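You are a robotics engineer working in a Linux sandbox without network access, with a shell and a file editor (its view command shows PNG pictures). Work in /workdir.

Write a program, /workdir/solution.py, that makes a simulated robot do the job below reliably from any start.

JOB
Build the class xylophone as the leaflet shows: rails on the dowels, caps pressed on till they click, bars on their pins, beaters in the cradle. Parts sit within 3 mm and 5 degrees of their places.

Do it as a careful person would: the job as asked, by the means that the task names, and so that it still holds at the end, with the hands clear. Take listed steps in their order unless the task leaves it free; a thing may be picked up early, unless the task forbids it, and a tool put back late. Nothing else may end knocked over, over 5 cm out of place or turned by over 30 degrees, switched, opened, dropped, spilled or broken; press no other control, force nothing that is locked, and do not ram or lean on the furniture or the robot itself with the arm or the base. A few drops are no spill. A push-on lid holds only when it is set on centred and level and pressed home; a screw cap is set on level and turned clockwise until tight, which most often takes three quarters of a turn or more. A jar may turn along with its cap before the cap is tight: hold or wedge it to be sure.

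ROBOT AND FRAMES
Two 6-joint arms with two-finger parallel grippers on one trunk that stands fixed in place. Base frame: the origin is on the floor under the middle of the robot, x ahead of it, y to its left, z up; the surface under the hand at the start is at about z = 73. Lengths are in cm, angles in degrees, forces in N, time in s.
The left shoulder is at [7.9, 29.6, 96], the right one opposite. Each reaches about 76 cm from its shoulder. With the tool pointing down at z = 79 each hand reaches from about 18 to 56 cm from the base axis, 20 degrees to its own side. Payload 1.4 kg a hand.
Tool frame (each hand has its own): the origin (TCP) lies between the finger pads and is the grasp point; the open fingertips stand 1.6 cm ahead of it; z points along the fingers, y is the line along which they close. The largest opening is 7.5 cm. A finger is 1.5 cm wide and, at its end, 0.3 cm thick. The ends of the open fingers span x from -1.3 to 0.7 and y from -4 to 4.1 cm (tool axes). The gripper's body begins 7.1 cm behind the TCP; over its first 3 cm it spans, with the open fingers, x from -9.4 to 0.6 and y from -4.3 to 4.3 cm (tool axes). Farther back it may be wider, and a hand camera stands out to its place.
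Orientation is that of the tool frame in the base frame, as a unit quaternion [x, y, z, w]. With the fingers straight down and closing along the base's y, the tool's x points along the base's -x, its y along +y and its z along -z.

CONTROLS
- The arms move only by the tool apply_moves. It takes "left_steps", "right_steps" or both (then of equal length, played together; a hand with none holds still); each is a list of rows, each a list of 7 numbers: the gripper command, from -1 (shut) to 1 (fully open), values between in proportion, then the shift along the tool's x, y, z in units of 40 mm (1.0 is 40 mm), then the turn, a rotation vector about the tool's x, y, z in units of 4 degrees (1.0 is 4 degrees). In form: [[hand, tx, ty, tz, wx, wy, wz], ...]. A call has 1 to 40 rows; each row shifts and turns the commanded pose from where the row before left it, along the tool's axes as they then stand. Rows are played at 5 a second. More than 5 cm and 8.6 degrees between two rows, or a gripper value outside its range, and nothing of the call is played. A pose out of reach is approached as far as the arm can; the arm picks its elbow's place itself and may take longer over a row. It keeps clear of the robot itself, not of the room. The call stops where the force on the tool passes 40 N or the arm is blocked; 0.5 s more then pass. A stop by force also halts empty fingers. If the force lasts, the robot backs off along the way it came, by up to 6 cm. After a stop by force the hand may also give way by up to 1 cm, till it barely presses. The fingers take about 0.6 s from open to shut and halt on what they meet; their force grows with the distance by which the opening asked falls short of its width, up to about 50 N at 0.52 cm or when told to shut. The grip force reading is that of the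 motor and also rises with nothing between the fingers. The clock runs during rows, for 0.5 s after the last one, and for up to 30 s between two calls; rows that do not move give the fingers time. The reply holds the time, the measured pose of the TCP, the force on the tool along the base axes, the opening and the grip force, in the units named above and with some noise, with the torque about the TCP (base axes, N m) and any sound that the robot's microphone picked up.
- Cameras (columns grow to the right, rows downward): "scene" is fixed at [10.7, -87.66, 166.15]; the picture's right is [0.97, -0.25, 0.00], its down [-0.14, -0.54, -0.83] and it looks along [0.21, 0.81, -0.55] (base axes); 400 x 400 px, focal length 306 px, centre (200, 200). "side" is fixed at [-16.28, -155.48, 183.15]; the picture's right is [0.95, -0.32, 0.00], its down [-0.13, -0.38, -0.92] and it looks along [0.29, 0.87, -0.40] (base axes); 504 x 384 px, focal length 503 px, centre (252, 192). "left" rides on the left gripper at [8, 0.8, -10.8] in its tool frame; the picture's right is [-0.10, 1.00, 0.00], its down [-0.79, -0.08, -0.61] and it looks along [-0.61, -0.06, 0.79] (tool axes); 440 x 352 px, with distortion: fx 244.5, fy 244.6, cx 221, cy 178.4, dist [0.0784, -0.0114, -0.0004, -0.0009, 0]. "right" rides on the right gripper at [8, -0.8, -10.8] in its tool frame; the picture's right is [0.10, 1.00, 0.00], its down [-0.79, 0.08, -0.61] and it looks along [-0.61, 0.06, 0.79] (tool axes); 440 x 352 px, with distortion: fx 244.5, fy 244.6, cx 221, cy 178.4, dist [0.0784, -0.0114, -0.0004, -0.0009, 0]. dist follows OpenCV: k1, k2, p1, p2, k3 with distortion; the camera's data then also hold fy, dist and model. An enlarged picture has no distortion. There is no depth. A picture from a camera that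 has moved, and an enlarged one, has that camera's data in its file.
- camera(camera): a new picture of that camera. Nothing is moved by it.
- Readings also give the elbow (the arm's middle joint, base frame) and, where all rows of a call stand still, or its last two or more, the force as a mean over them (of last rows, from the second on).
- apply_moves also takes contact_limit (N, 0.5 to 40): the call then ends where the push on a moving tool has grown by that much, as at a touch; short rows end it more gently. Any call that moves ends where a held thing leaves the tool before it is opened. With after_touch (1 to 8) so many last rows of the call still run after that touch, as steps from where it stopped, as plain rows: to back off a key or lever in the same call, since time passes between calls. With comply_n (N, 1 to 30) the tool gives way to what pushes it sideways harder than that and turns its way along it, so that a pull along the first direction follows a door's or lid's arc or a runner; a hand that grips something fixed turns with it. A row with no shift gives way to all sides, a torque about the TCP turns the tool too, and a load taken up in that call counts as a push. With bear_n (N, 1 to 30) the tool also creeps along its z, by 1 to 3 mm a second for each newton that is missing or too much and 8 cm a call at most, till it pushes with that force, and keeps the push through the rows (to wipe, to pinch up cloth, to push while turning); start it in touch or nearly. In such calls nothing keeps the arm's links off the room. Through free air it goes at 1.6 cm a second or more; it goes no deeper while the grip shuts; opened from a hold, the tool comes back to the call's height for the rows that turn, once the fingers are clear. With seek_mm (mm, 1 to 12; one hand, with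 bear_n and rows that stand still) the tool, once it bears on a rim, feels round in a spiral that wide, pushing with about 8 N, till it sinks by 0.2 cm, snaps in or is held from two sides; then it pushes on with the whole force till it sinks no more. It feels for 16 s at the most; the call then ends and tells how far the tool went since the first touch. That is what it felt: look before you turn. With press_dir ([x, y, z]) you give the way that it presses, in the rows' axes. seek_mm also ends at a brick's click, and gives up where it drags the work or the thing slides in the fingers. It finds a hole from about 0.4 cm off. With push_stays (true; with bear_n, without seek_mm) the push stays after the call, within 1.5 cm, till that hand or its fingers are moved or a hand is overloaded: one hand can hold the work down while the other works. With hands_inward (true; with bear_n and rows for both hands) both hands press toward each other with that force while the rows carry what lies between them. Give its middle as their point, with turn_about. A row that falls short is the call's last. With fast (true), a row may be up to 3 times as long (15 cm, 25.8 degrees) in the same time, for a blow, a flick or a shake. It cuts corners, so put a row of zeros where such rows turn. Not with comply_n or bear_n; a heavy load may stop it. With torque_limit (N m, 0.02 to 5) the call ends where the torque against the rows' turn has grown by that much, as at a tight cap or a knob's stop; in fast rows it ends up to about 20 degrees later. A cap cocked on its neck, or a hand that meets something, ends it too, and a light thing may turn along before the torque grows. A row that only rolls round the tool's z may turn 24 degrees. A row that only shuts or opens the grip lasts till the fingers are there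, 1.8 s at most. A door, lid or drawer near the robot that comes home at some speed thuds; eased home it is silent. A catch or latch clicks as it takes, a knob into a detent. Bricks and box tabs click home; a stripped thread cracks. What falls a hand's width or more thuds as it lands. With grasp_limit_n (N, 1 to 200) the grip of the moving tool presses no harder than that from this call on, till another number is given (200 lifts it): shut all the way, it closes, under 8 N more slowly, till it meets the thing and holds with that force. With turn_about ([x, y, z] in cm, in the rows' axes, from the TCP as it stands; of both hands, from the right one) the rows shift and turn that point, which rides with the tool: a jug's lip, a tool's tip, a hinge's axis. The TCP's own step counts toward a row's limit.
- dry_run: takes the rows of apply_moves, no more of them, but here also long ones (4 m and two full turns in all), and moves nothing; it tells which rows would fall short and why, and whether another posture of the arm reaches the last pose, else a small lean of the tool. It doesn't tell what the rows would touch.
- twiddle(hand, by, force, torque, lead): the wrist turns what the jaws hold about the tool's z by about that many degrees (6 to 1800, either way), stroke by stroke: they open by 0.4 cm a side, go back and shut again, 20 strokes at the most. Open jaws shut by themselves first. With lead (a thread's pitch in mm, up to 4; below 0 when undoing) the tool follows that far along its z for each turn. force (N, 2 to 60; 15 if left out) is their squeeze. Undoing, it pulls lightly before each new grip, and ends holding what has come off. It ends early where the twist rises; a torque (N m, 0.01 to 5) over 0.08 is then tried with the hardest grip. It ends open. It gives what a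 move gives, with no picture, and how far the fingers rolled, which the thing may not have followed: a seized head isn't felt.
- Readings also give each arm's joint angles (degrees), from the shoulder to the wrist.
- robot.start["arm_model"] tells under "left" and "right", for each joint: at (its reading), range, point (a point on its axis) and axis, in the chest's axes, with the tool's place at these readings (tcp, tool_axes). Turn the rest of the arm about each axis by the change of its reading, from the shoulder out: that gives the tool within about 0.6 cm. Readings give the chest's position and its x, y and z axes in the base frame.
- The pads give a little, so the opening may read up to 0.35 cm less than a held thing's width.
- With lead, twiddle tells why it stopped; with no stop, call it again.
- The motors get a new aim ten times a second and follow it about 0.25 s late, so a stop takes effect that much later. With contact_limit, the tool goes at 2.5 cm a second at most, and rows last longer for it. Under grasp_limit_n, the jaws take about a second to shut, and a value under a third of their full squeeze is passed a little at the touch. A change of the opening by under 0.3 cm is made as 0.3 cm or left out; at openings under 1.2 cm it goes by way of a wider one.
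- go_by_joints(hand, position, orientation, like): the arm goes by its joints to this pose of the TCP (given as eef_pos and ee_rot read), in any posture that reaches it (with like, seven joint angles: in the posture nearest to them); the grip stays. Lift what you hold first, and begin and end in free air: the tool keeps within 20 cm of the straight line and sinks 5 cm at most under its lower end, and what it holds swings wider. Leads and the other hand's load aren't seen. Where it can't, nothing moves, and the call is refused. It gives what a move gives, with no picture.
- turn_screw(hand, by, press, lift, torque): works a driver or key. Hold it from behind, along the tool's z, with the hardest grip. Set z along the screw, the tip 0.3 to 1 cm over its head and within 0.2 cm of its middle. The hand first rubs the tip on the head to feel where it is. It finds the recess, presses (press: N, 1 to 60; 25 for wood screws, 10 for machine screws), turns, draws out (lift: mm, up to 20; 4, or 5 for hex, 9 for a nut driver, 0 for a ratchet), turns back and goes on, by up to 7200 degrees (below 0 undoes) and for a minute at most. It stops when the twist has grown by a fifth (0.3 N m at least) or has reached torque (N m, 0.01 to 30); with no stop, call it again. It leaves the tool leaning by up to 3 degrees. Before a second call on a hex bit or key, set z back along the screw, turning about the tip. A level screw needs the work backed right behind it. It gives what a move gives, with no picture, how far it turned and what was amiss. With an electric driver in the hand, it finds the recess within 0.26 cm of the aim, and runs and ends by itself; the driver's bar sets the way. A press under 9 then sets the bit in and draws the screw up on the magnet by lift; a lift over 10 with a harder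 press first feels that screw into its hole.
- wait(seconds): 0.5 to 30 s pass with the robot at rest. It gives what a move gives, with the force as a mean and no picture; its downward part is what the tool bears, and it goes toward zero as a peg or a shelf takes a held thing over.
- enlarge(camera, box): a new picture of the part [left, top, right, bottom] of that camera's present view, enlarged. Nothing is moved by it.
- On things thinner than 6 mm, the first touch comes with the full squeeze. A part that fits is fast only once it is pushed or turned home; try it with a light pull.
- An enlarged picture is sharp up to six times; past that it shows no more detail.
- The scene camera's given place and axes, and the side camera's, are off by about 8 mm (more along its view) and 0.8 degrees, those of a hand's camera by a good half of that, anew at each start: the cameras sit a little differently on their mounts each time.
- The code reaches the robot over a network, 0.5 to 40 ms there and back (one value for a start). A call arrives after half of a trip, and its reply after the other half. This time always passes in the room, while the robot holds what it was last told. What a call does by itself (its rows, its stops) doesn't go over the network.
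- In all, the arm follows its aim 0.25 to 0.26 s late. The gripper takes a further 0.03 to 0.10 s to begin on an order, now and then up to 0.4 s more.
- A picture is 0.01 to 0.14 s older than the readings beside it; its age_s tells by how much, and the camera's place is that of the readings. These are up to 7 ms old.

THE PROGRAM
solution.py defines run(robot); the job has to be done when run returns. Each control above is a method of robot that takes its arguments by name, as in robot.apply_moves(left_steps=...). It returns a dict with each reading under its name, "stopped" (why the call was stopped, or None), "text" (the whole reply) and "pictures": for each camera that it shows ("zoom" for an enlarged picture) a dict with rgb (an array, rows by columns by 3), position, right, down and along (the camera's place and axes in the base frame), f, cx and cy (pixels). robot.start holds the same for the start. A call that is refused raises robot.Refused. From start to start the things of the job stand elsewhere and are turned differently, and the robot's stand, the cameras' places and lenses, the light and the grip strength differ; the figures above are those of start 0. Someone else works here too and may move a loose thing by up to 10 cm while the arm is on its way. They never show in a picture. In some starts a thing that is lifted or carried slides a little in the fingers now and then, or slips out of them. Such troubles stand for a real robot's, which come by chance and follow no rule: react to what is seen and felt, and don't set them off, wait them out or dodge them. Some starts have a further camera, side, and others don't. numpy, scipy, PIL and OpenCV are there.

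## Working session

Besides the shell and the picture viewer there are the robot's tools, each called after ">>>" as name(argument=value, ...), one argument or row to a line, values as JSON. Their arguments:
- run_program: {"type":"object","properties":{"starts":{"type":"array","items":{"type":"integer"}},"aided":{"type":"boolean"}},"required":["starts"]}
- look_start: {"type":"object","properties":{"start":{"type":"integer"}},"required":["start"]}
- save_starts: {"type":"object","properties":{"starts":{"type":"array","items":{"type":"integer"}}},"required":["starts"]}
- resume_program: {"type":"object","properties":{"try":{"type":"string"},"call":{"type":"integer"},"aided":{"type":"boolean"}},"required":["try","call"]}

Start 0 reads:
time: 0.0
left_eef_pos: [32.17, 23.03, 102.34]
left_ee_rot: [0.0, 1.0, -0.002, 0.004]
left_ft_force: [0.2, 0.6, 0.1]
left_moment: [-0.04, 0.0, -0.01]
left_finger_gap: 7.5
left_gripper_force: 0.1
left_joint angles: [12.8, 9.4, 0.0, 84.4, 85.7, 89.9, 12.8]
left_elbow: [12.22, 28.59, 122.01]
right_eef_pos: [25.61, -9.22, 99.97]
right_ee_rot: [-0.002, 1.0, 0.004, -0.001]
right_ft_force: [-0.3, -0.1, 0.3]
right_moment: [0.0, -0.01, 0.01]
right_finger_gap: 7.5
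right_gripper_force: 0.0
right_joint angles: [40.7, 9.9, 0.0, 89.4, 80.5, 89.6, 40.4]
right_elbow: [10.92, -25.79, 122.01]
chest position: [0.01, 0.0, 95.99]
chest axes: [[1.0, -0.0004, 0.0], [0.0004, 1.0, 0.0], [0.0, 0.0, 1.0]]
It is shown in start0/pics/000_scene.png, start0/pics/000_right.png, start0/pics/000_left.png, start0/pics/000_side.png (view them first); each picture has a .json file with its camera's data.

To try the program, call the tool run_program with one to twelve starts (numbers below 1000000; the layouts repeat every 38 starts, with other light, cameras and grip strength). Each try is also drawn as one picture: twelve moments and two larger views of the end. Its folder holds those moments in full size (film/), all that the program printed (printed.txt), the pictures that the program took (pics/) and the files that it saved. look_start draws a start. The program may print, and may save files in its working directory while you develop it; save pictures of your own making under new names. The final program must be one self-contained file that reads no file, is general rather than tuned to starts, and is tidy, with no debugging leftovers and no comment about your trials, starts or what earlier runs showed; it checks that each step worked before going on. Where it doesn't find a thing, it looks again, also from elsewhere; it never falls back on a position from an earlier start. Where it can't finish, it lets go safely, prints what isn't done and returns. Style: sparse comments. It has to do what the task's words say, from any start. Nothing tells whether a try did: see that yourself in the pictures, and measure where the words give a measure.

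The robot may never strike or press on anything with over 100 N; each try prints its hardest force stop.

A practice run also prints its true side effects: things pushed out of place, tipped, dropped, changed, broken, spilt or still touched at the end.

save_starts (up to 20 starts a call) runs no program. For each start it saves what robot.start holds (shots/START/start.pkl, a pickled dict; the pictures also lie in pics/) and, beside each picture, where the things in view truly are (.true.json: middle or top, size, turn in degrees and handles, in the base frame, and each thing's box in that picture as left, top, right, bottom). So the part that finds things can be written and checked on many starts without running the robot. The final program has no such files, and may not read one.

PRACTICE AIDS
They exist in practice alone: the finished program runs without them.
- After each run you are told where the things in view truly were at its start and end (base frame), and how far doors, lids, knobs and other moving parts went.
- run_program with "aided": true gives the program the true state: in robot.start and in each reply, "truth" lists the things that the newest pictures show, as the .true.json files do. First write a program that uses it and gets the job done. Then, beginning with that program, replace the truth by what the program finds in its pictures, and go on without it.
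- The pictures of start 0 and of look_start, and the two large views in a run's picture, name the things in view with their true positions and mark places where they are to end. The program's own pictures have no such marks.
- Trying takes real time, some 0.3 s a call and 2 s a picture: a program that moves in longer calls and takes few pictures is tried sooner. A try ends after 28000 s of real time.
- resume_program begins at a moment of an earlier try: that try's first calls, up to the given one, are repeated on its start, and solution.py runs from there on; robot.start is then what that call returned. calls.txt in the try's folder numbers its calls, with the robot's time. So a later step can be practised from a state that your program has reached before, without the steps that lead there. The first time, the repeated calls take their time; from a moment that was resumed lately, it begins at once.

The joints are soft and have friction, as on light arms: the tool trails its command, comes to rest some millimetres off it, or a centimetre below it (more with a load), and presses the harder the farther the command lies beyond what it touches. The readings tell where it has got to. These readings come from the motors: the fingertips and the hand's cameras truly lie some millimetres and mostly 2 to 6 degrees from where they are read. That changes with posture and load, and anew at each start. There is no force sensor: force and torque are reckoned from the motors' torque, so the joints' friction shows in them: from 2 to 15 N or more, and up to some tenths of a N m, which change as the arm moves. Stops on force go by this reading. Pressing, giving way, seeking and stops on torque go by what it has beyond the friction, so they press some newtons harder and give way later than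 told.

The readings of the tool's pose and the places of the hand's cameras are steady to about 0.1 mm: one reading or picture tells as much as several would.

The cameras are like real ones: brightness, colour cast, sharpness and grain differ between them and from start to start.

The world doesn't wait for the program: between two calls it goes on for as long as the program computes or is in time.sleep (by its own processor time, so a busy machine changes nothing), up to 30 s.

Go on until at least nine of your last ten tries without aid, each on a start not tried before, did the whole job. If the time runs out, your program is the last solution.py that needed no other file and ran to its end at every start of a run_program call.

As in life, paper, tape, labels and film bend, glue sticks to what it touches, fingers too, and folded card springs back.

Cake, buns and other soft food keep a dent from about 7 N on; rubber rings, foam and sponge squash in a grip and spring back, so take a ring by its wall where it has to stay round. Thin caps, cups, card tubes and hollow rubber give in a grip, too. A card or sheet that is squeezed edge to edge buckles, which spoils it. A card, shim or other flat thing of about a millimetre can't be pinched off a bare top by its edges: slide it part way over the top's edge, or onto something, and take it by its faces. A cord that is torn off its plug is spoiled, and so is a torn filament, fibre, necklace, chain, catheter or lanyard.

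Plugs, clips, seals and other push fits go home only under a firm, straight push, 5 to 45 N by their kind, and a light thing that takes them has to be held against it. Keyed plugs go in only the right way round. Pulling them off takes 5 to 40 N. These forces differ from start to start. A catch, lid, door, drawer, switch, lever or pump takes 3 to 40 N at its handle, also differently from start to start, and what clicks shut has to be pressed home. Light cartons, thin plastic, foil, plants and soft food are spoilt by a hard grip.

```bash
cd /workdir; ls -laR . | head -50; for f in start0/pics/*.json; do echo $f; cat $f; echo; done; nproc; free -g; python3 -V; pip list 2>/dev/null
```

```text
.:
total 16
drwxr-xr-x  4 agent agent 4096 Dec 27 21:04 .
drwxr-xr-x 22 root  root  4096 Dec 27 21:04 ..
drwxr-xr-x  2 agent agent 4096 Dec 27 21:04 pics
drwxr-xr-x  3 agent agent 4096 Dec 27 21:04 start0

./pics:
total 8
drwxr-xr-x 2 agent agent 4096 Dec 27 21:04 .
drwxr-xr-x 4 agent agent 4096 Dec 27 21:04 ..

./start0:
total 12
drwxr-xr-x 3 agent agent 4096 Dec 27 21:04 .
drwxr-xr-x 4 agent agent 4096 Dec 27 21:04 ..
drwxr-xr-x 2 agent agent 4096 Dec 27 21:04 pics

./start0/pics:
total 1156
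drwxr-xr-x 2 agent agent   4096 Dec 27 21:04 .
drwxr-xr-x 3 agent agent   4096 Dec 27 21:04 ..
-rw-r--r-- 1 agent agent    276 Jan  1  1970 000_left.json
-rw-r--r-- 1 agent agent 245124 Jan  1  1970 000_left.png
-rw-r--r-- 1 agent agent    275 Jan  1  1970 000_right.json
-rw-r--r-- 1 agent agent 238970 Jan  1  1970 000_right.png
-rw-r--r-- 1 agent agent    195 Jan  1  1970 000_scene.json
-rw-r--r-- 1 agent agent 303188 Jan  1  1970 000_scene.png
-rw-r--r-- 1 agent agent    197 Jan  1  1970 000_side.json
-rw-r--r-- 1 agent agent 362156 Jan  1  1970 000_side.png
start0/pics/000_left.json
{"position": [24.06, 23.81, 113.18], "right": [0.0987, 0.9951, -0.0018], "down": [0.7823, -0.0764, 0.6182], "along": [0.615, -0.0625, -0.786], "f": 244.5, "cx": 221.0, "cy": 178.4, "fy": 244.6, "dist": [0.0784, -0.0114, -0.0004, -0.0009, 0], "model": "radial", "age_s": 0.081}
start0/pics/000_right.json
{"position": [17.67, -10.13, 110.79], "right": [-0.0999, 0.995, 0.0089], "down": [0.7886, 0.0736, 0.6106], "along": [0.6069, 0.068, -0.7919], "f": 244.5, "cx": 221.0, "cy": 178.4, "fy": 244.6, "dist": [0.0784, -0.0114, -0.0004, -0.0009, 0], "model": "radial", "age_s": 0.086}
start0/pics/000_scene.json
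{"position": [10.7, -87.66, 166.15], "right": [0.9679, -0.2515, 0.0], "down": [-0.1392, -0.536, -0.8327], "along": [0.2094, 0.8059, -0.5538], "f": 305.7, "cx": 200.0, "cy": 200.0, "age_s": 0.107}
start0/pics/000_side.json
{"position": [-16.28, -155.48, 183.15], "right": [0.9471, -0.3208, 0.0], "down": [-0.129, -0.3808, -0.9156], "along": [0.2938, 0.8672, -0.402], "f": 502.8, "cx": 252.0, "cy": 192.0, "age_s": 0.079}
2
               total        used        free      shared  buff/cache   available
Mem:               3           0           3           0           0           3
Swap:              0           0           0
Python 3.13.15
```

View /workdir/start0/pics/000_scene.png

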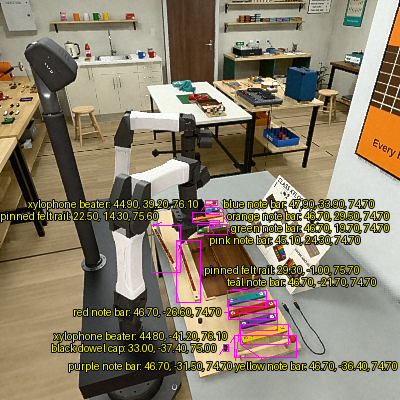

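View /workdir/start0/pics/000_right.png

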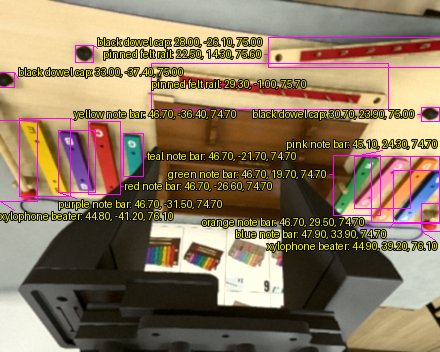

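View /workdir/start0/pics/000_left.png

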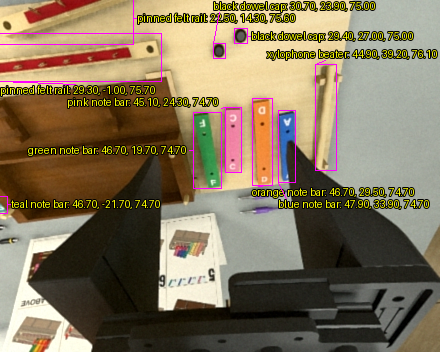

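View /workdir/start0/pics/000_side.png

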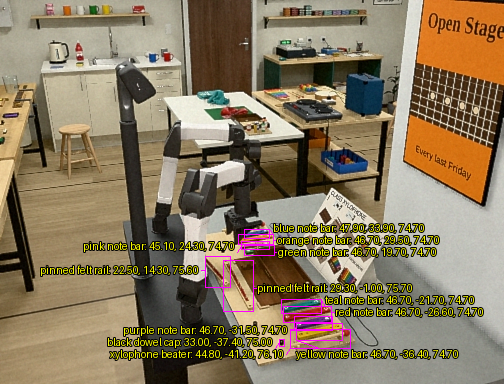

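>>> save_starts(
  starts=[0,1,2,3,4,5,6,7,8,9,10,11,12,13,14,15,16,17,18,19],
)

```text
shots/0: start.pkl, pics/000_scene.true.json, pics/000_right.true.json, pics/000_left.true.json, pics/000_side.true.json
shots/1: start.pkl, pics/000_scene.true.json, pics/000_right.true.json, pics/000_left.true.json, pics/000_side.true.json
shots/2: start.pkl, pics/000_scene.true.json, pics/000_right.true.json, pics/000_left.true.json, pics/000_side.true.json
shots/3: start.pkl, pics/000_scene.true.json, pics/000_right.true.json, pics/000_left.true.json, pics/000_side.true.json
shots/4: start.pkl, pics/000_scene.true.json, pics/000_right.true.json, pics/000_left.true.json, pics/000_side.true.json
shots/5: start.pkl, pics/000_scene.true.json, pics/000_right.true.json, pics/000_left.true.json, pics/000_side.true.json
shots/6: start.pkl, pics/000_scene.true.json, pics/000_right.true.json, pics/000_left.true.json, pics/000_side.true.json
shots/7: start.pkl, pics/000_scene.true.json, pics/000_right.true.json, pics/000_left.true.json, pics/000_side.true.json
shots/8: start.pkl, pics/000_scene.true.json, pics/000_right.true.json, pics/000_left.true.json, pics/000_side.true.json
shots/9: start.pkl, pics/000_scene.true.json, pics/000_right.true.json, pics/000_left.true.json, pics/000_side.true.json
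shots/10: start.pkl, pics/000_scene.true.json, pics/000_right.true.json, pics/000_left.true.json, pics/000_side.true.json
shots/11: start.pkl, pics/000_scene.true.json, pics/000_right.true.json, pics/000_left.true.json, pics/000_side.true.json
shots/12: start.pkl, pics/000_scene.true.json, pics/000_right.true.json, pics/000_left.true.json, pics/000_side.true.json
shots/13: start.pkl, pics/000_scene.true.json, pics/000_right.true.json, pics/000_left.true.json, pics/000_side.true.json
shots/14: start.pkl, pics/000_scene.true.json, pics/000_right.true.json, pics/000_left.true.json, pics/000_side.true.json
shots/15: start.pkl, pics/000_scene.true.json, pics/000_right.true.json, pics/000_left.true.json, pics/000_side.true.json
shots/16: start.pkl, pics/000_scene.true.json, pics/000_right.true.json, pics/000_left.true.json, pics/000_side.true.json
shots/17: start.pkl, pics/000_scene.true.json, pics/000_right.true.json, pics/000_left.true.json, pics/000_side.true.json
shots/18: start.pkl, pics/000_scene.true.json, pics/000_right.true.json, pics/000_left.true.json, pics/000_side.true.json
shots/19: start.pkl, pics/000_scene.true.json, pics/000_right.true.json, pics/000_left.true.json, pics/000_side.true.json
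```

>>> save_starts(
  starts=[20,21,22,23,24,25,26,27,28,29,30,31,32,33,34,35,36,37],
)

```text
shots/20: start.pkl, pics/000_scene.true.json, pics/000_right.true.json, pics/000_left.true.json, pics/000_side.true.json
shots/21: start.pkl, pics/000_scene.true.json, pics/000_right.true.json, pics/000_left.true.json, pics/000_side.true.json
shots/22: start.pkl, pics/000_scene.true.json, pics/000_right.true.json, pics/000_left.true.json, pics/000_side.true.json
shots/23: start.pkl, pics/000_scene.true.json, pics/000_right.true.json, pics/000_left.true.json, pics/000_side.true.json
shots/24: start.pkl, pics/000_scene.true.json, pics/000_right.true.json, pics/000_left.true.json, pics/000_side.true.json
shots/25: start.pkl, pics/000_scene.true.json, pics/000_right.true.json, pics/000_left.true.json, pics/000_side.true.json
shots/26: start.pkl, pics/000_scene.true.json, pics/000_right.true.json, pics/000_left.true.json, pics/000_side.true.json
shots/27: start.pkl, pics/000_scene.true.json, pics/000_right.true.json, pics/000_left.true.json, pics/000_side.true.json
shots/28: start.pkl, pics/000_scene.true.json, pics/000_right.true.json, pics/000_left.true.json, pics/000_side.true.json
shots/29: start.pkl, pics/000_scene.true.json, pics/000_right.true.json, pics/000_left.true.json, pics/000_side.true.json
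shots/30: start.pkl, pics/000_scene.true.json, pics/000_right.true.json, pics/000_left.true.json, pics/000_side.true.json
shots/31: start.pkl, pics/000_scene.true.json, pics/000_right.true.json, pics/000_left.true.json, pics/000_side.true.json
shots/32: start.pkl, pics/000_scene.true.json, pics/000_right.true.json, pics/000_left.true.json, pics/000_side.true.json
shots/33: start.pkl, pics/000_scene.true.json, pics/000_right.true.json, pics/000_left.true.json, pics/000_side.true.json
shots/34: start.pkl, pics/000_scene.true.json, pics/000_right.true.json, pics/000_left.true.json, pics/000_side.true.json
shots/35: start.pkl, pics/000_scene.true.json, pics/000_right.true.json, pics/000_left.true.json, pics/000_side.true.json
shots/36: start.pkl, pics/000_scene.true.json, pics/000_right.true.json, pics/000_left.true.json, pics/000_side.true.json
shots/37: start.pkl, pics/000_scene.true.json, pics/000_right.true.json, pics/000_left.true.json, pics/000_side.true.json
```

```bash
cd /workdir; ls shots/0 shots/0/pics; cat shots/0/pics/000_scene.true.json; echo; cat shots/0/pics/000_right.true.json; python3 -c "
import pickle
d=pickle.load(open('shots/0/start.pkl','rb'))
for k,v in d.items():
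    if k!='pictures': print(k,':',v)
    else:
        for c,p in v.items(): print(c,{a:(b if a!='rgb' else b.shape) for a,b in p.items()})
"; python3 -c "import cv2,scipy,numpy,PIL;print(cv2.__version__,scipy.__version__,numpy.__version__,PIL.__version__)"; python3 -c "import matplotlib; print(matplotlib.__version__)"; python3 -c "import torch"; which gcc g++ cc
```

```text
shots/0:
pics
start.pkl

shots/0/pics:
000_left.json
000_left.png
000_left.true.json
000_right.json
000_right.png
000_right.true.json
000_scene.json
000_scene.png
000_scene.true.json
000_side.json
000_side.png
000_side.true.json
{"time_s": 0.0, "things": [{"name": "pinned felt rail", "centre": [22.5, 14.3, 75.6], "size": [33.5, 1.8, 3.1], "yaw": 98.0, "tilt": 20, "foot_top_z": [73.0, 78.3], "box": [151, 225, 180, 272]}, {"name": "pinned felt rail", "centre": [29.3, -1.0, 75.7], "size": [33.5, 1.8, 3.1], "yaw": -90.0, "tilt": 0, "foot_top_z": [74.2, 77.3], "box": [176, 240, 200, 302]}, {"name": "red note bar", "centre": [46.7, -26.6, 74.7], "size": [2.5, 17.0, 1.1], "yaw": -90.0, "tilt": 0, "foot_top_z": [74.2, 75.3], "box": [228, 300, 276, 319]}, {"name": "orange note bar", "centre": [46.7, 29.5, 74.7], "size": [2.5, 16.3, 1.1], "yaw": -90.0, "tilt": 0, "foot_top_z": [74.2, 75.3], "box": [192, 212, 223, 222]}, {"name": "yellow note bar", "centre": [46.7, -36.4, 74.7], "size": [2.5, 15.6, 1.1], "yaw": -90.0, "tilt": 0, "foot_top_z": [74.2, 75.3], "box": [240, 324, 288, 344]}, {"name": "green note bar", "centre": [46.7, 19.7, 74.7], "size": [2.5, 14.9, 1.1], "yaw": -90.0, "tilt": 0, "foot_top_z": [74.2, 75.3], "box": [197, 224, 227, 234]}, {"name": "teal note bar", "centre": [46.7, -21.7, 74.7], "size": [2.5, 14.1, 1.1], "yaw": -90.0, "tilt": 0, "foot_top_z": [74.2, 75.3], "box": [227, 290, 266, 306]},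 {"name": "blue note bar", "centre": [47.9, 33.9, 74.7], "size": [2.5, 13.4, 1.1], "yaw": 93.0, "tilt": 0, "foot_top_z": [74.2, 75.3], "box": [205, 207, 219, 214]}, {"name": "purple note bar", "centre": [46.7, -31.5, 74.7], "size": [2.5, 12.7, 1.1], "yaw": -90.0, "tilt": 0, "foot_top_z": [74.2, 75.3], "box": [239, 313, 277, 330]}, {"name": "pink note bar", "centre": [45.1, 24.3, 74.7], "size": [2.5, 12.0, 1.1], "yaw": 84.0, "tilt": 0, "foot_top_z": [74.2, 75.3], "box": [209, 220, 219, 226]}, {"name": "xylophone beater", "centre": [44.9, 39.2, 76.1], "size": [2.4, 2.4, 20.5], "yaw": 91.0, "tilt": 90, "foot_top_z": [74.9, 77.3], "box": [205, 200, 217, 205]}, {"name": "xylophone beater", "centre": [44.8, -41.2, 76.1], "size": [2.4, 2.4, 20.5], "yaw": 91.0, "tilt": 90, "foot_top_z": [74.9, 77.3], "box": [234, 335, 296, 357]}, {"name": "black dowel cap", "centre": [30.7, 23.9, 75.0], "size": [1.6, 1.6, 1.6], "yaw": 81.0, "tilt": 0, "foot_top_z": [74.2, 75.8]}, {"name": "black dowel cap", "centre": [29.4, 27.0, 75.0], "size": [1.6, 1.6, 1.6], "yaw": -72.0, "tilt": 0, "foot_top_z": [74.2, 75.8]}, {"name": "black dowel cap", "centre": [28.0, -26.1, 75.0], "size": [1.6, 1.6, 1.6], "yaw": 169.0, "tilt": 0, "foot_top_z": [74.2, 75.8]}, {"name": "black dowel cap", "centre": [33.0, -37.4, 75.0], "size": [1.6, 1.6, 1.6], "yaw": 25.0, "tilt": 0, "foot_top_z": [74.2, 75.8], "box": [223, 344, 228, 351]}]}
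{"time_s": 0.0, "things": [{"name": "pinned felt rail", "centre": [22.5, 14.3, 75.6], "size": [33.5, 1.8, 3.1], "yaw": 98.0, "tilt": 20, "foot_top_z": [73.0, 78.3], "box": [268, 37, 452, 67]}, {"name": "pinned felt rail", "centre": [29.3, -1.0, 75.7], "size": [33.5, 1.8, 3.1], "yaw": -90.0, "tilt": 0, "foot_top_z": [74.2, 77.3], "box": [151, 63, 388, 109]}, {"name": "red note bar", "centre": [46.7, -26.6, 74.7], "size": [2.5, 17.0, 1.1], "yaw": -90.0, "tilt": 0, "foot_top_z": [74.2, 75.3], "box": [88, 121, 120, 194]}, {"name": "orange note bar", "centre": [46.7, 29.5, 74.7], "size": [2.5, 16.3, 1.1], "yaw": -90.0, "tilt": 0, "foot_top_z": [74.2, 75.3], "box": [371, 156, 439, 222]}, {"name": "yellow note bar", "centre": [46.7, -36.4, 74.7], "size": [2.5, 15.6, 1.1], "yaw": -90.0, "tilt": 0, "foot_top_z": [74.2, 75.3], "box": [19, 118, 70, 196]}, {"name": "green note bar", "centre": [46.7, 19.7, 74.7], "size": [2.5, 14.9, 1.1], "yaw": -90.0, "tilt": 0, "foot_top_z": [74.2, 75.3], "box": [333, 155, 380, 215]}, {"name": "teal note bar", "centre": [46.7, -21.7, 74.7], "size": [2.5, 14.1, 1.1], "yaw": -90.0, "tilt": 0, "foot_top_z": [74.2, 75.3], "box": [123, 133, 143, 176]}, {"name": "blue note bar", "centre": [47.9, 33.9, 74.7], "size": [2.5, 13.4, 1.1], "yaw": 93.0, "tilt": 0, "foot_top_z": [74.2, 75.3], "box": [393, 170, 449, 223]}, {"name": "purple note bar", "centre": [46.7, -31.5, 74.7], "size": [2.5, 12.7, 1.1], "yaw": -90.0, "tilt": 0, "foot_top_z": [74.2, 75.3], "box": [58, 130, 95, 192]}, {"name": "pink note bar", "centre": [45.1, 24.3, 74.7], "size": [2.5, 12.0, 1.1], "yaw": 84.0, "tilt": 0, "foot_top_z": [74.2, 75.3], "box": [354, 156, 410, 208]}, {"name": "xylophone beater", "centre": [44.9, 39.2, 76.1], "size": [2.4, 2.4, 20.5], "yaw": 91.0, "tilt": 90, "foot_top_z":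 [74.9, 77.3], "box": [421, 203, 449, 231]}, {"name": "xylophone beater", "centre": [44.8, -41.2, 76.1], "size": [2.4, 2.4, 20.5], "yaw": 91.0, "tilt": 90, "foot_top_z": [74.9, 77.3], "box": [-8, 120, 37, 201]}, {"name": "black dowel cap", "centre": [30.7, 23.9, 75.0], "size": [1.6, 1.6, 1.6], "yaw": 81.0, "tilt": 0, "foot_top_z": [74.2, 75.8], "box": [421, 107, 439, 121]}, {"name": "black dowel cap", "centre": [29.4, 27.0, 75.0], "size": [1.6, 1.6, 1.6], "yaw": -72.0, "tilt": 0, "foot_top_z": [74.2, 75.8]}, {"name": "black dowel cap", "centre": [28.0, -26.1, 75.0], "size": [1.6, 1.6, 1.6], "yaw": 169.0, "tilt": 0, "foot_top_z": [74.2, 75.8], "box": [75, 45, 93, 62]}, {"name": "black dowel cap", "centre": [33.0, -37.4, 75.0], "size": [1.6, 1.6, 1.6], "yaw": 25.0, "tilt": 0, "foot_top_z": [74.2, 75.8], "box": [-8, 72, 14, 87]}]}stopped : None
text : time: 0.0
left_eef_pos: [32.17, 23.03, 102.34]
left_ee_rot: [0.0, 1.0, -0.002, 0.004]
left_ft_force: [0.2, 0.6, 0.1]
left_moment: [-0.04, 0.0, -0.01]
left_finger_gap: 7.5
left_gripper_force: 0.1
left_joint angles: [12.8, 9.4, 0.0, 84.4, 85.7, 89.9, 12.8]
left_elbow: [12.22, 28.59, 122.01]
right_eef_pos: [25.61, -9.22, 99.97]
right_ee_rot: [-0.002, 1.0, 0.004, -0.001]
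right_ft_force: [-0.3, -0.1, 0.3]
right_moment: [0.0, -0.01, 0.01]
right_finger_gap: 7.5
right_gripper_force: 0.0
right_joint angles: [40.7, 9.9, 0.0, 89.4, 80.5, 89.6, 40.4]
right_elbow: [10.92, -25.79, 122.01]
chest position: [0.01, 0.0, 95.99]
chest axes: [[1.0, -0.0004, 0.0], [0.0004, 1.0, 0.0], [0.0, 0.0, 1.0]]
time : 0.0
left_eef_pos : [32.17, 23.03, 102.34]
left_ee_rot : [0.0, 1.0, -0.002, 0.004]
left_ft_force : [0.2, 0.6, 0.1]
left_moment : [-0.04, 0.0, -0.01]
left_finger_gap : 7.5
left_gripper_force : 0.1
left_joint angles : [12.8, 9.4, 0.0, 84.4, 85.7, 89.9, 12.8]
left_elbow : [12.22, 28.59, 122.01]
right_eef_pos : [25.61, -9.22, 99.97]
right_ee_rot : [-0.002, 1.0, 0.004, -0.001]
right_ft_force : [-0.3, -0.1, 0.3]
right_moment : [0.0, -0.01, 0.01]
right_finger_gap : 7.5
right_gripper_force : 0.0
right_joint angles : [40.7, 9.9, 0.0, 89.4, 80.5, 89.6, 40.4]
right_elbow : [10.92, -25.79, 122.01]
chest position : [0.01, 0.0, 95.99]
chest axes : [[1.0, -0.0004, 0.0], [0.0004, 1.0, 0.0], [0.0, 0.0, 1.0]]
scene {'position': array([ 10.7 , -87.66, 166.15]), 'right': array([ 0.9679, -0.2515,  0.    ]), 'down': array([-0.1392, -0.536 , -0.8327]), 'along': array([ 0.2094,  0.8059, -0.5538]), 'f': 305.7, 'cx': 200.0, 'cy': 200.0, 'age_s': 0.107, 'rgb': (400, 400, 3)}
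right {'position': array([ 17.67, -10.13, 110.79]), 'right': array([-0.0999,  0.995 ,  0.0089]), 'down': array([0.7886, 0.0736, 0.6106]), 'along': array([ 0.6069,  0.068 , -0.7919]), 'f': 244.5, 'cx': 221.0, 'cy': 178.4, 'fy': 244.6, 'dist': array([ 0.0784, -0.0114, -0.0004, -0.0009,  0.    ]), 'model': 'radial', 'age_s': 0.086, 'rgb': (352, 440, 3)}
left {'position': array([ 24.06,  23.81, 113.18]), 'right': array([ 0.0987,  0.9951, -0.0018]), 'down': array([ 0.7823, -0.0764,  0.6182]), 'along': array([ 0.615 , -0.0625, -0.786 ]), 'f': 244.5, 'cx': 221.0, 'cy': 178.4, 'fy': 244.6, 'dist': array([ 0.0784, -0.0114, -0.0004, -0.0009,  0.    ]), 'model': 'radial', 'age_s': 0.081, 'rgb': (352, 440, 3)}
side {'position': array([ -16.28, -155.48,  183.15]), 'right': array([ 0.9471, -0.3208,  0.    ]), 'down': array([-0.129 , -0.3808, -0.9156]), 'along': array([ 0.2938,  0.8672, -0.402 ]), 'f': 502.8, 'cx': 252.0, 'cy': 192.0, 'age_s': 0.079, 'rgb': (384, 504, 3)}
arm_model : {'left': {'at': [12.82, 9.39, 0.01, 84.42, 85.71, 89.93, 12.82], 'range': [[-148.0, 173.0], [-88.0, 118.0], [0.0, 0.0], [2.0, 175.0], [-88.0, 88.0], [2.0, 178.0], [-118.0, 118.0]], 'point': [[6.0, 30.0, -4.09], [7.95, 29.55, 0.0], [7.95, 29.55, 0.0], [12.15, 28.6, 26.05], [36.38, 23.08, 30.4], [40.29, 22.2, 23.04], [36.47, 23.06, 19.48]], 'axis': [[0.0, 0.0, -1.0], [0.2219, 0.9751, 0.0], [0.0, 0.0, 0.0], [0.2219, 0.9751, 0.0], [0.2219, 0.9751, 0.0], [0.975, -0.2219, 0.0084], [-0.008, 0.003, 1.0]], 'slides': [False, False, False, False, False, False, False], 'tcp': [32.17, 23.02, 6.34], 'tool_axes': [[-1.0, 0.0001, -0.008], [0.0001, 1.0, -0.003], [0.008, -0.003, -1.0]]}, 'right': {'at': [40.67, 9.87, 0.0, 89.44, 80.46, 89.56, 40.45], 'range': [[-148.0, 173.0], [-88.0, 118.0], [0.0, 0.0], [2.0, 175.0], [-88.0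, 88.0], [2.0, 178.0], [-118.0, 118.0]], 'point': [[6.0, -30.0, -4.09], [7.52, -28.69, 0.0], [7.52, -28.69, 0.0], [10.95, -25.75, 26.01], [30.02, -9.36, 27.97], [33.04, -6.76, 20.58], [30.04, -9.31, 17.04]], 'axis': [[0.0, 0.0, 1.0], [-0.6517, 0.7584, 0.0], [0.0, 0.0, 0.0], [-0.6517, 0.7584, 0.0], [-0.6517, 0.7584, 0.0], [-0.7584, -0.6517, -0.0039], [-0.002, 0.0084, -1.0]], 'slides': [False, False, False, False, False, False, False], 'tcp': [25.61, -9.22, 3.95], 'tool_axes': [[-1.0, -0.0039, 0.002], [-0.0039, 1.0, 0.0084], [-0.002, 0.0084, -1.0]]}}
4.12.0 1.16.1 2.3.5 12.3.0Traceback (most recent call last):
  File "<string>", line 1, in <module>
    import matplotlib; print(matplotlib.__version__)
    ^^^^^^^^^^^^^^^^^
ModuleNotFoundError: No module named 'matplotlib'
Traceback (most recent call last):
  File "<string>", line 1, in <module>
    import torch
ModuleNotFoundError: No module named 'torch'
which: no gcc in (/usr/local/sbin:/usr/local/bin:/usr/sbin:/usr/bin:/sbin:/bin)
which: no g++ in (/usr/local/sbin:/usr/local/bin:/usr/sbin:/usr/bin:/sbin:/bin)
which: no cc in (/usr/local/sbin:/usr/local/bin:/usr/sbin:/usr/bin:/sbin:/bin)
```

>>> look_start(
  start=1,
)

```text
time: 0.0
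left_eef_pos: [27.25, 44.87, 96.23]
left_ee_rot: [0.0, 1.0, 0.004, -0.004]
left_ft_force: [1.2, -0.2, 0.8]
left_moment: [-0.02, 0.0, 0.01]
left_finger_gap: 7.5
left_gripper_force: 0.0
left_joint angles: [-29.8, 5.7, 0.0, 102.7, 71.8, 90.6, -29.8]
left_elbow: [10.0, 32.29, 122.31]
right_eef_pos: [29.48, -15.55, 101.68]
right_ee_rot: [-0.001, 1.0, 0.004, 0.001]
right_ft_force: [0.9, -0.7, 0.1]
right_moment: [-0.03, 0.0, -0.01]
right_finger_gap: 7.5
right_gripper_force: 0.0
right_joint angles: [27.2, 9.4, 0.0, 86.0, 84.2, 89.6, 27.1]
right_elbow: [11.59, -27.08, 121.99]
chest position: [0.02, 0.0, 96.01]
chest axes: [[1.0, -0.0004, 0.0], [0.0004, 1.0, 0.0], [0.0, 0.0, 1.0]]
pictures: runs/003_start1/pics/000_scene.png, runs/003_start1/pics/000_right.png, runs/003_start1/pics/000_left.png, runs/003_start1/pics/000_side.png
```

```bash
cd /workdir; mkdir -p tmp dev; cat > dev/mont.py <<'E'
import sys, cv2, numpy as np
def mont(files, out, cols=3, scale=1.0):
    ims=[cv2.imread(f) if isinstance(f,str) else f for f in files]
    ims=[cv2.resize(i,None,fx=scale,fy=scale,interpolation=cv2.INTER_CUBIC) for i in ims]
    h=max(i.shape[0] for i in ims); w=max(i.shape[1] for i in ims)
    rows=(len(ims)+cols-1)//cols
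    M=np.zeros((rows*h,cols*w,3),np.uint8)
    for k,i in enumerate(ims):
        M[k//cols*h:k//cols*h+i.shape[0],k%cols*w:k%cols*w+i.shape[1]]=i
        if isinstance(files[k],str):
            t=files[k].split('/'); t=(t[-3]+'/' if len(t)>2 else '')+t[-1]
            cv2.putText(M,t[-34:],(k%cols*w+3,k//cols*h+12),0,0.4,(0,255,255),1)
    cv2.imwrite(out,M)
if __name__=='__main__':
    mont(sys.argv[4:],sys.argv[1],int(sys.argv[2]),float(sys.argv[3]))
E
python3 dev/mont.py tmp/a.png 2 1.8 shots/0/pics/000_{right,left,scene,side}.png
python3 - <<'E'
import json,glob
for s in range(38):
    T={}
    for c in ['scene','right','left','side']:
        try: d=json.load(open(f'/workdir/shots/{s}/pics/000_{c}.true.json'))
        except: continue
        if len(d['things'])>len(T): T=d['things']
        if s==0: print([k for k in d])
    print(s,len(T))
    if s<6:
        for t in T: print('   ',{k:v for k,v in t.items() if k!='box'})
E
```

```text
['time_s', 'things']
['time_s', 'things']
['time_s', 'things']
['time_s', 'things']
0 16
    {'name': 'pinned felt rail', 'centre': [22.5, 14.3, 75.6], 'size': [33.5, 1.8, 3.1], 'yaw': 98.0, 'tilt': 20, 'foot_top_z': [73.0, 78.3]}
    {'name': 'pinned felt rail', 'centre': [29.3, -1.0, 75.7], 'size': [33.5, 1.8, 3.1], 'yaw': -90.0, 'tilt': 0, 'foot_top_z': [74.2, 77.3]}
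    {'name': 'red note bar', 'centre': [46.7, -26.6, 74.7], 'size': [2.5, 17.0, 1.1], 'yaw': -90.0, 'tilt': 0, 'foot_top_z': [74.2, 75.3]}
    {'name': 'orange note bar', 'centre': [46.7, 29.5, 74.7], 'size': [2.5, 16.3, 1.1], 'yaw': -90.0, 'tilt': 0, 'foot_top_z': [74.2, 75.3]}
    {'name': 'yellow note bar', 'centre': [46.7, -36.4, 74.7], 'size': [2.5, 15.6, 1.1], 'yaw': -90.0, 'tilt': 0, 'foot_top_z': [74.2, 75.3]}
    {'name': 'green note bar', 'centre': [46.7, 19.7, 74.7], 'size': [2.5, 14.9, 1.1], 'yaw': -90.0, 'tilt': 0, 'foot_top_z': [74.2, 75.3]}
    {'name': 'teal note bar', 'centre': [46.7, -21.7, 74.7], 'size': [2.5, 14.1, 1.1], 'yaw': -90.0, 'tilt': 0, 'foot_top_z': [74.2, 75.3]}
    {'name': 'blue note bar', 'centre': [47.9, 33.9, 74.7], 'size': [2.5, 13.4, 1.1], 'yaw': 93.0, 'tilt': 0, 'foot_top_z': [74.2, 75.3]}
    {'name': 'purple note bar', 'centre': [46.7, -31.5, 74.7], 'size': [2.5, 12.7, 1.1], 'yaw': -90.0, 'tilt': 0, 'foot_top_z': [74.2, 75.3]}
    {'name': 'pink note bar', 'centre': [45.1, 24.3, 74.7], 'size': [2.5, 12.0, 1.1], 'yaw': 84.0, 'tilt': 0, 'foot_top_z': [74.2, 75.3]}
    {'name': 'xylophone beater', 'centre': [44.9, 39.2, 76.1], 'size': [2.4, 2.4, 20.5], 'yaw': 91.0, 'tilt': 90, 'foot_top_z': [74.9, 77.3]}
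    {'name': 'xylophone beater', 'centre': [44.8, -41.2, 76.1], 'size': [2.4, 2.4, 20.5], 'yaw': 91.0, 'tilt': 90, 'foot_top_z': [74.9, 77.3]}
    {'name': 'black dowel cap', 'centre': [30.7, 23.9, 75.0], 'size': [1.6, 1.6, 1.6], 'yaw': 81.0, 'tilt': 0, 'foot_top_z': [74.2, 75.8]}
    {'name': 'black dowel cap', 'centre': [29.4, 27.0, 75.0], 'size': [1.6, 1.6, 1.6], 'yaw': -72.0, 'tilt': 0, 'foot_top_z': [74.2, 75.8]}
    {'name': 'black dowel cap', 'centre': [28.0, -26.1, 75.0], 'size': [1.6, 1.6, 1.6], 'yaw': 169.0, 'tilt': 0, 'foot_top_z': [74.2, 75.8]}
    {'name': 'black dowel cap', 'centre': [33.0, -37.4, 75.0], 'size': [1.6, 1.6, 1.6], 'yaw': 25.0, 'tilt': 0, 'foot_top_z': [74.2, 75.8]}
1 16
    {'name': 'pinned felt rail', 'centre': [35.3, -11.0, 75.7], 'size': [33.5, 1.8, 3.1], 'yaw': -90.0, 'tilt': 0, 'foot_top_z': [74.2, 77.3]}
    {'name': 'pinned felt rail', 'centre': [39.3, -11.0, 75.7], 'size': [33.5, 1.8, 3.1], 'yaw': -90.0, 'tilt': 0, 'foot_top_z': [74.2, 77.3]}
    {'name': 'red note bar', 'centre': [56.7, -36.6, 74.7], 'size': [2.5, 17.0, 1.1], 'yaw': -90.0, 'tilt': 0, 'foot_top_z': [74.2, 75.3]}
    {'name': 'orange note bar', 'centre': [56.7, 19.5, 74.7], 'size': [2.5, 16.3, 1.1], 'yaw': -90.0, 'tilt': 0, 'foot_top_z': [74.2, 75.3]}
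    {'name': 'yellow note bar', 'centre': [56.7, -46.4, 74.7], 'size': [2.5, 15.6, 1.1], 'yaw': -90.0, 'tilt': 0, 'foot_top_z': [74.2, 75.3]}
    {'name': 'green note bar', 'centre': [37.6, 21.4, 74.7], 'size': [2.5, 14.9, 1.1], 'yaw': 91.0, 'tilt': 0, 'foot_top_z': [74.2, 75.3]}
    {'name': 'teal note bar', 'centre': [56.7, -31.7, 74.7], 'size': [2.5, 14.1, 1.1], 'yaw': -90.0, 'tilt': 0, 'foot_top_z': [74.2, 75.3]}
    {'name': 'blue note bar', 'centre': [56.7, 24.4, 74.7], 'size': [2.5, 13.4, 1.1], 'yaw': -90.0, 'tilt': 0, 'foot_top_z': [74.2, 75.3]}
    {'name': 'purple note bar', 'centre': [40.9, -42.2, 74.7], 'size': [2.5, 12.7, 1.1], 'yaw': -31.0, 'tilt': 0, 'foot_top_z': [74.2, 75.3]}
    {'name': 'pink note bar', 'centre': [56.7, 14.6, 74.7], 'size': [2.5, 12.0, 1.1], 'yaw': -90.0, 'tilt': 0, 'foot_top_z': [74.2, 75.3]}
    {'name': 'xylophone beater', 'centre': [54.9, 29.2, 76.1], 'size': [2.4, 2.4, 20.5], 'yaw': 90.0, 'tilt': 90, 'foot_top_z': [74.9, 77.3]}
    {'name': 'xylophone beater', 'centre': [54.8, -51.2, 76.1], 'size': [2.4, 2.4, 20.5], 'yaw': 90.0, 'tilt': 90, 'foot_top_z': [74.9, 77.3]}
    {'name': 'black dowel cap', 'centre': [45.1, 25.3, 75.0], 'size': [1.6, 1.6, 1.6], 'yaw': -124.0, 'tilt': 0, 'foot_top_z': [74.2, 75.8]}
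    {'name': 'black dowel cap', 'centre': [34.5, 10.5, 75.0], 'size': [1.6, 1.6, 1.6], 'yaw': -150.0, 'tilt': 0, 'foot_top_z': [74.2, 75.8]}
    {'name': 'black dowel cap', 'centre': [31.4, -27.6, 73.8], 'size': [1.6, 1.6, 1.6], 'yaw': -102.0, 'tilt': 0, 'foot_top_z': [73.0, 74.6]}
    {'name': 'xylophone work board', 'centre': [49.6, -11.0, 74.8], 'size': [85.0, 33.0, 3.6], 'yaw': -90.0, 'tilt': 0, 'foot_top_z': [73.0, 76.6]}
2 16
    {'name': 'pinned felt rail', 'centre': [35.3, -1.0, 75.7], 'size': [33.5, 1.8, 3.1], 'yaw': -90.0, 'tilt': 0, 'foot_top_z': [74.2, 77.3]}
    {'name': 'pinned felt rail', 'centre': [39.3, -1.0, 75.7], 'size': [33.5, 1.8, 3.1], 'yaw': -90.0, 'tilt': 0, 'foot_top_z': [74.2, 77.3]}
    {'name': 'red note bar', 'centre': [56.7, -26.6, 74.7], 'size': [2.5, 17.0, 1.1], 'yaw': -90.0, 'tilt': 0, 'foot_top_z': [74.2, 75.3]}
    {'name': 'orange note bar', 'centre': [51.3, 28.8, 74.7], 'size': [2.5, 16.3, 1.1], 'yaw': 89.0, 'tilt': 0, 'foot_top_z': [74.2, 75.3]}
    {'name': 'yellow note bar', 'centre': [56.7, -36.4, 74.7], 'size': [2.5, 15.6, 1.1], 'yaw': -90.0, 'tilt': 0, 'foot_top_z': [74.2, 75.3]}
    {'name': 'green note bar', 'centre': [56.7, 19.7, 74.7], 'size': [2.5, 14.9, 1.1], 'yaw': -90.0, 'tilt': 0, 'foot_top_z': [74.2, 75.3]}
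    {'name': 'teal note bar', 'centre': [60.3, -22.4, 74.7], 'size': [2.5, 14.1, 1.1], 'yaw': 91.0, 'tilt': 0, 'foot_top_z': [74.2, 75.3]}
    {'name': 'blue note bar', 'centre': [56.7, 34.4, 74.7], 'size': [2.5, 13.4, 1.1], 'yaw': -90.0, 'tilt': 0, 'foot_top_z': [74.2, 75.3]}
    {'name': 'purple note bar', 'centre': [56.7, -31.5, 74.7], 'size': [2.5, 12.7, 1.1], 'yaw': -90.0, 'tilt': 0, 'foot_top_z': [74.2, 75.3]}
    {'name': 'pink note bar', 'centre': [50.9, 23.8, 74.7], 'size': [2.5, 12.0, 1.1], 'yaw': -86.0, 'tilt': 0, 'foot_top_z': [74.2, 75.3]}
    {'name': 'xylophone beater', 'centre': [54.9, 39.2, 76.1], 'size': [2.4, 2.4, 20.5], 'yaw': 91.0, 'tilt': 90, 'foot_top_z': [74.9, 77.3]}
    {'name': 'xylophone beater', 'centre': [54.8, -41.2, 76.1], 'size': [2.4, 2.4, 20.5], 'yaw': 91.0, 'tilt': 90, 'foot_top_z': [74.9, 77.3]}
    {'name': 'black dowel cap', 'centre': [37.2, 19.8, 75.0], 'size': [1.6, 1.6, 1.6], 'yaw': 145.0, 'tilt': 0, 'foot_top_z': [74.2, 75.8]}
    {'name': 'black dowel cap', 'centre': [42.4, 24.8, 75.0], 'size': [1.6, 1.6, 1.6], 'yaw': 105.0, 'tilt': 0, 'foot_top_z': [74.2, 75.8]}
    {'name': 'black dowel cap', 'centre': [44.4, -35.1, 75.0], 'size': [1.6, 1.6, 1.6], 'yaw': -9.0, 'tilt': 0, 'foot_top_z': [74.2, 75.8]}
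    {'name': 'black dowel cap', 'centre': [47.5, -32.0, 75.0], 'size': [1.6, 1.6, 1.6], 'yaw': -96.0, 'tilt': 0, 'foot_top_z': [74.2, 75.8]}
3 16
    {'name': 'pinned felt rail', 'centre': [25.3, -6.0, 75.7], 'size': [33.5, 1.8, 3.1], 'yaw': -90.0, 'tilt': 0, 'foot_top_z': [74.2, 77.3]}
    {'name': 'pinned felt rail', 'centre': [29.3, -6.0, 75.7], 'size': [33.5, 1.8, 3.1], 'yaw': -90.0, 'tilt': 0, 'foot_top_z': [74.2, 77.3]}
    {'name': 'red note bar', 'centre': [38.3, -30.6, 74.7], 'size': [2.5, 17.0, 1.1], 'yaw': 90.0, 'tilt': 0, 'foot_top_z': [74.2, 75.3]}
    {'name': 'orange note bar', 'centre': [46.7, 24.5, 74.7], 'size': [2.5, 16.3, 1.1], 'yaw': -90.0, 'tilt': 0, 'foot_top_z': [74.2, 75.3]}
    {'name': 'yellow note bar', 'centre': [47.1, -39.3, 74.7], 'size': [2.5, 15.6, 1.1], 'yaw': -110.0, 'tilt': 0, 'foot_top_z': [74.2, 75.3]}
    {'name': 'green note bar', 'centre': [46.7, 14.7, 74.7], 'size': [2.5, 14.9, 1.1], 'yaw': -90.0, 'tilt': 0, 'foot_top_z': [74.2, 75.3]}
    {'name': 'teal note bar', 'centre': [46.7, -26.7, 74.7], 'size': [2.5, 14.1, 1.1], 'yaw': -90.0, 'tilt': 0, 'foot_top_z': [74.2, 75.3]}
    {'name': 'blue note bar', 'centre': [46.7, 29.4, 74.7], 'size': [2.5, 13.4, 1.1], 'yaw': -90.0, 'tilt': 0, 'foot_top_z': [74.2, 75.3]}
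    {'name': 'purple note bar', 'centre': [30.7, -41.3, 74.7], 'size': [2.5, 12.7, 1.1], 'yaw': -6.0, 'tilt': 0, 'foot_top_z': [74.2, 75.3]}
    {'name': 'pink note bar', 'centre': [46.7, 19.6, 74.7], 'size': [2.5, 12.0, 1.1], 'yaw': -90.0, 'tilt': 0, 'foot_top_z': [74.2, 75.3]}
    {'name': 'xylophone beater', 'centre': [44.9, 34.2, 76.1], 'size': [2.4, 2.4, 20.5], 'yaw': 91.0, 'tilt': 90, 'foot_top_z': [74.9, 77.3]}
    {'name': 'xylophone beater', 'centre': [44.8, -46.2, 76.1], 'size': [2.4, 2.4, 20.5], 'yaw': 91.0, 'tilt': 90, 'foot_top_z': [74.9, 77.3]}
    {'name': 'black dowel cap', 'centre': [29.1, 27.0, 75.0], 'size': [1.6, 1.6, 1.6], 'yaw': 144.0, 'tilt': 0, 'foot_top_z': [74.2, 75.8]}
    {'name': 'black dowel cap', 'centre': [37.7, 29.4, 75.0], 'size': [1.6, 1.6, 1.6], 'yaw': -103.0, 'tilt': 0, 'foot_top_z': [74.2, 75.8]}
    {'name': 'black dowel cap', 'centre': [25.7, -30.7, 75.0], 'size': [1.6, 1.6, 1.6], 'yaw': 47.0, 'tilt': 0, 'foot_top_z': [74.2, 75.8]}
    {'name': 'black dowel cap', 'centre': [34.7, -38.6, 75.0], 'size': [1.6, 1.6, 1.6], 'yaw': -180.0, 'tilt': 0, 'foot_top_z': [74.2, 75.8]}
4 16
    {'name': 'pinned felt rail', 'centre': [25.3, -11.0, 75.7], 'size': [33.5, 1.8, 3.1], 'yaw': -90.0, 'tilt': 0, 'foot_top_z': [74.2, 77.3]}
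    {'name': 'pinned felt rail', 'centre': [29.5, -6.5, 75.7], 'size': [33.5, 1.8, 3.1], 'yaw': -91.0, 'tilt': 0, 'foot_top_z': [74.2, 77.3]}
    {'name': 'red note bar', 'centre': [46.7, -36.6, 74.7], 'size': [2.5, 17.0, 1.1], 'yaw': -90.0, 'tilt': 0, 'foot_top_z': [74.2, 75.3]}
    {'name': 'orange note bar', 'centre': [37.4, 18.6, 74.7], 'size': [2.5, 16.3, 1.1], 'yaw': 91.0, 'tilt': 0, 'foot_top_z': [74.2, 75.3]}
    {'name': 'yellow note bar', 'centre': [51.1, -46.4, 74.7], 'size': [2.5, 15.6, 1.1], 'yaw': -91.0, 'tilt': 0, 'foot_top_z': [74.2, 75.3]}
    {'name': 'green note bar', 'centre': [46.7, 9.7, 74.7], 'size': [2.5, 14.9, 1.1], 'yaw': -90.0, 'tilt': 0, 'foot_top_z': [74.2, 75.3]}
    {'name': 'teal note bar', 'centre': [46.7, -31.7, 74.7], 'size': [2.5, 14.1, 1.1], 'yaw': -90.0, 'tilt': 0, 'foot_top_z': [74.2, 75.3]}
    {'name': 'blue note bar', 'centre': [46.7, 24.4, 74.7], 'size': [2.5, 13.4, 1.1], 'yaw': -90.0, 'tilt': 0, 'foot_top_z': [74.2, 75.3]}
    {'name': 'purple note bar', 'centre': [29.8, -42.2, 74.7], 'size': [2.5, 12.7, 1.1], 'yaw': -111.0, 'tilt': 0, 'foot_top_z': [74.2, 75.3]}
    {'name': 'pink note bar', 'centre': [46.7, 14.6, 74.7], 'size': [2.5, 12.0, 1.1], 'yaw': -90.0, 'tilt': 0, 'foot_top_z': [74.2, 75.3]}
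    {'name': 'xylophone beater', 'centre': [44.9, 29.2, 76.1], 'size': [2.4, 2.4, 20.5], 'yaw': 91.0, 'tilt': 90, 'foot_top_z': [74.9, 77.3]}
    {'name': 'xylophone beater', 'centre': [44.8, -51.2, 76.1], 'size': [2.4, 2.4, 20.5], 'yaw': 91.0, 'tilt': 90, 'foot_top_z': [74.9, 77.3]}
    {'name': 'black dowel cap', 'centre': [24.7, 15.4, 75.0], 'size': [1.6, 1.6, 1.6], 'yaw': -40.0, 'tilt': 0, 'foot_top_z': [74.2, 75.8]}
    {'name': 'black dowel cap', 'centre': [36.9, 25.6, 75.0], 'size': [1.6, 1.6, 1.6], 'yaw': -146.0, 'tilt': 0, 'foot_top_z': [74.2, 75.8]}
    {'name': 'xylophone work board', 'centre': [39.6, -11.0, 74.8], 'size': [85.0, 33.0, 3.6], 'yaw': -90.0, 'tilt': 0, 'foot_top_z': [73.0, 76.6]}
    {'name': 'xylophone sound box', 'centre': [43.9, -11.0, 77.3], 'size': [33.5, 21.6, 6.2], 'yaw': -90.0, 'tilt': 0, 'foot_top_z': [74.2, 80.4]}
5 16
    {'name': 'pinned felt rail', 'centre': [25.3, 4.0, 75.7], 'size': [33.5, 1.8, 3.1], 'yaw': -90.0, 'tilt': 0, 'foot_top_z': [74.2, 77.3]}
    {'name': 'pinned felt rail', 'centre': [29.3, 4.0, 75.7], 'size': [33.5, 1.8, 3.1], 'yaw': -90.0, 'tilt': 0, 'foot_top_z': [74.2, 77.3]}
    {'name': 'red note bar', 'centre': [46.7, -21.6, 74.7], 'size': [2.5, 17.0, 1.1], 'yaw': -90.0, 'tilt': 0, 'foot_top_z': [74.2, 75.3]}
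    {'name': 'orange note bar', 'centre': [46.7, 34.5, 74.7], 'size': [2.5, 16.3, 1.1], 'yaw': -90.0, 'tilt': 0, 'foot_top_z': [74.2, 75.3]}
    {'name': 'yellow note bar', 'centre': [46.7, -31.4, 74.7], 'size': [2.5, 15.6, 1.1], 'yaw': -90.0, 'tilt': 0, 'foot_top_z': [74.2, 75.3]}
    {'name': 'green note bar', 'centre': [46.7, 24.7, 74.7], 'size': [2.5, 14.9, 1.1], 'yaw': -90.0, 'tilt': 0, 'foot_top_z': [74.2, 75.3]}
    {'name': 'teal note bar', 'centre': [41.8, -16.2, 74.7], 'size': [2.5, 14.1, 1.1], 'yaw': -93.0, 'tilt': 0, 'foot_top_z': [74.2, 75.3]}
    {'name': 'blue note bar', 'centre': [46.7, 39.4, 74.7], 'size': [2.5, 13.4, 1.1], 'yaw': -90.0, 'tilt': 0, 'foot_top_z': [74.2, 75.3]}
    {'name': 'purple note bar', 'centre': [46.7, -26.5, 74.7], 'size': [2.5, 12.7, 1.1], 'yaw': -90.0, 'tilt': 0, 'foot_top_z': [74.2, 75.3]}
    {'name': 'pink note bar', 'centre': [26.6, 35.1, 74.7], 'size': [2.5, 12.0, 1.1], 'yaw': -96.0, 'tilt': 0, 'foot_top_z': [74.2, 75.3]}
    {'name': 'xylophone beater', 'centre': [44.9, 44.2, 76.1], 'size': [2.4, 2.4, 20.5], 'yaw': 91.0, 'tilt': 90, 'foot_top_z': [74.9, 77.3]}
    {'name': 'xylophone beater', 'centre': [44.8, -36.2, 76.1], 'size': [2.4, 2.4, 20.5], 'yaw': 91.0, 'tilt': 90, 'foot_top_z': [74.9, 77.3]}
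    {'name': 'black dowel cap', 'centre': [37.1, 30.8, 75.0], 'size': [1.6, 1.6, 1.6], 'yaw': 127.0, 'tilt': 0, 'foot_top_z': [74.2, 75.8]}
    {'name': 'black dowel cap', 'centre': [32.1, 42.8, 75.0], 'size': [1.6, 1.6, 1.6], 'yaw': -178.0, 'tilt': 0, 'foot_top_z': [74.2, 75.8]}
    {'name': 'black dowel cap', 'centre': [29.2, -30.6, 75.0], 'size': [1.6, 1.6, 1.6], 'yaw': -4.0, 'tilt': 0, 'foot_top_z': [74.2, 75.8]}
    {'name': 'black dowel cap', 'centre': [34.4, -27.3, 75.0], 'size': [1.6, 1.6, 1.6], 'yaw': -3.0, 'tilt': 0, 'foot_top_z': [74.2, 75.8]}
6 16
7 16
8 16
9 16
10 16
11 16
12 16
13 16
14 16
15 16
16 14
17 16
18 16
19 16
20 16
21 16
22 16
23 16
24 16
25 16
26 16
27 16
28 16
29 16
30 16
31 16
32 16
33 16
34 14
35 16
36 16
37 16
```

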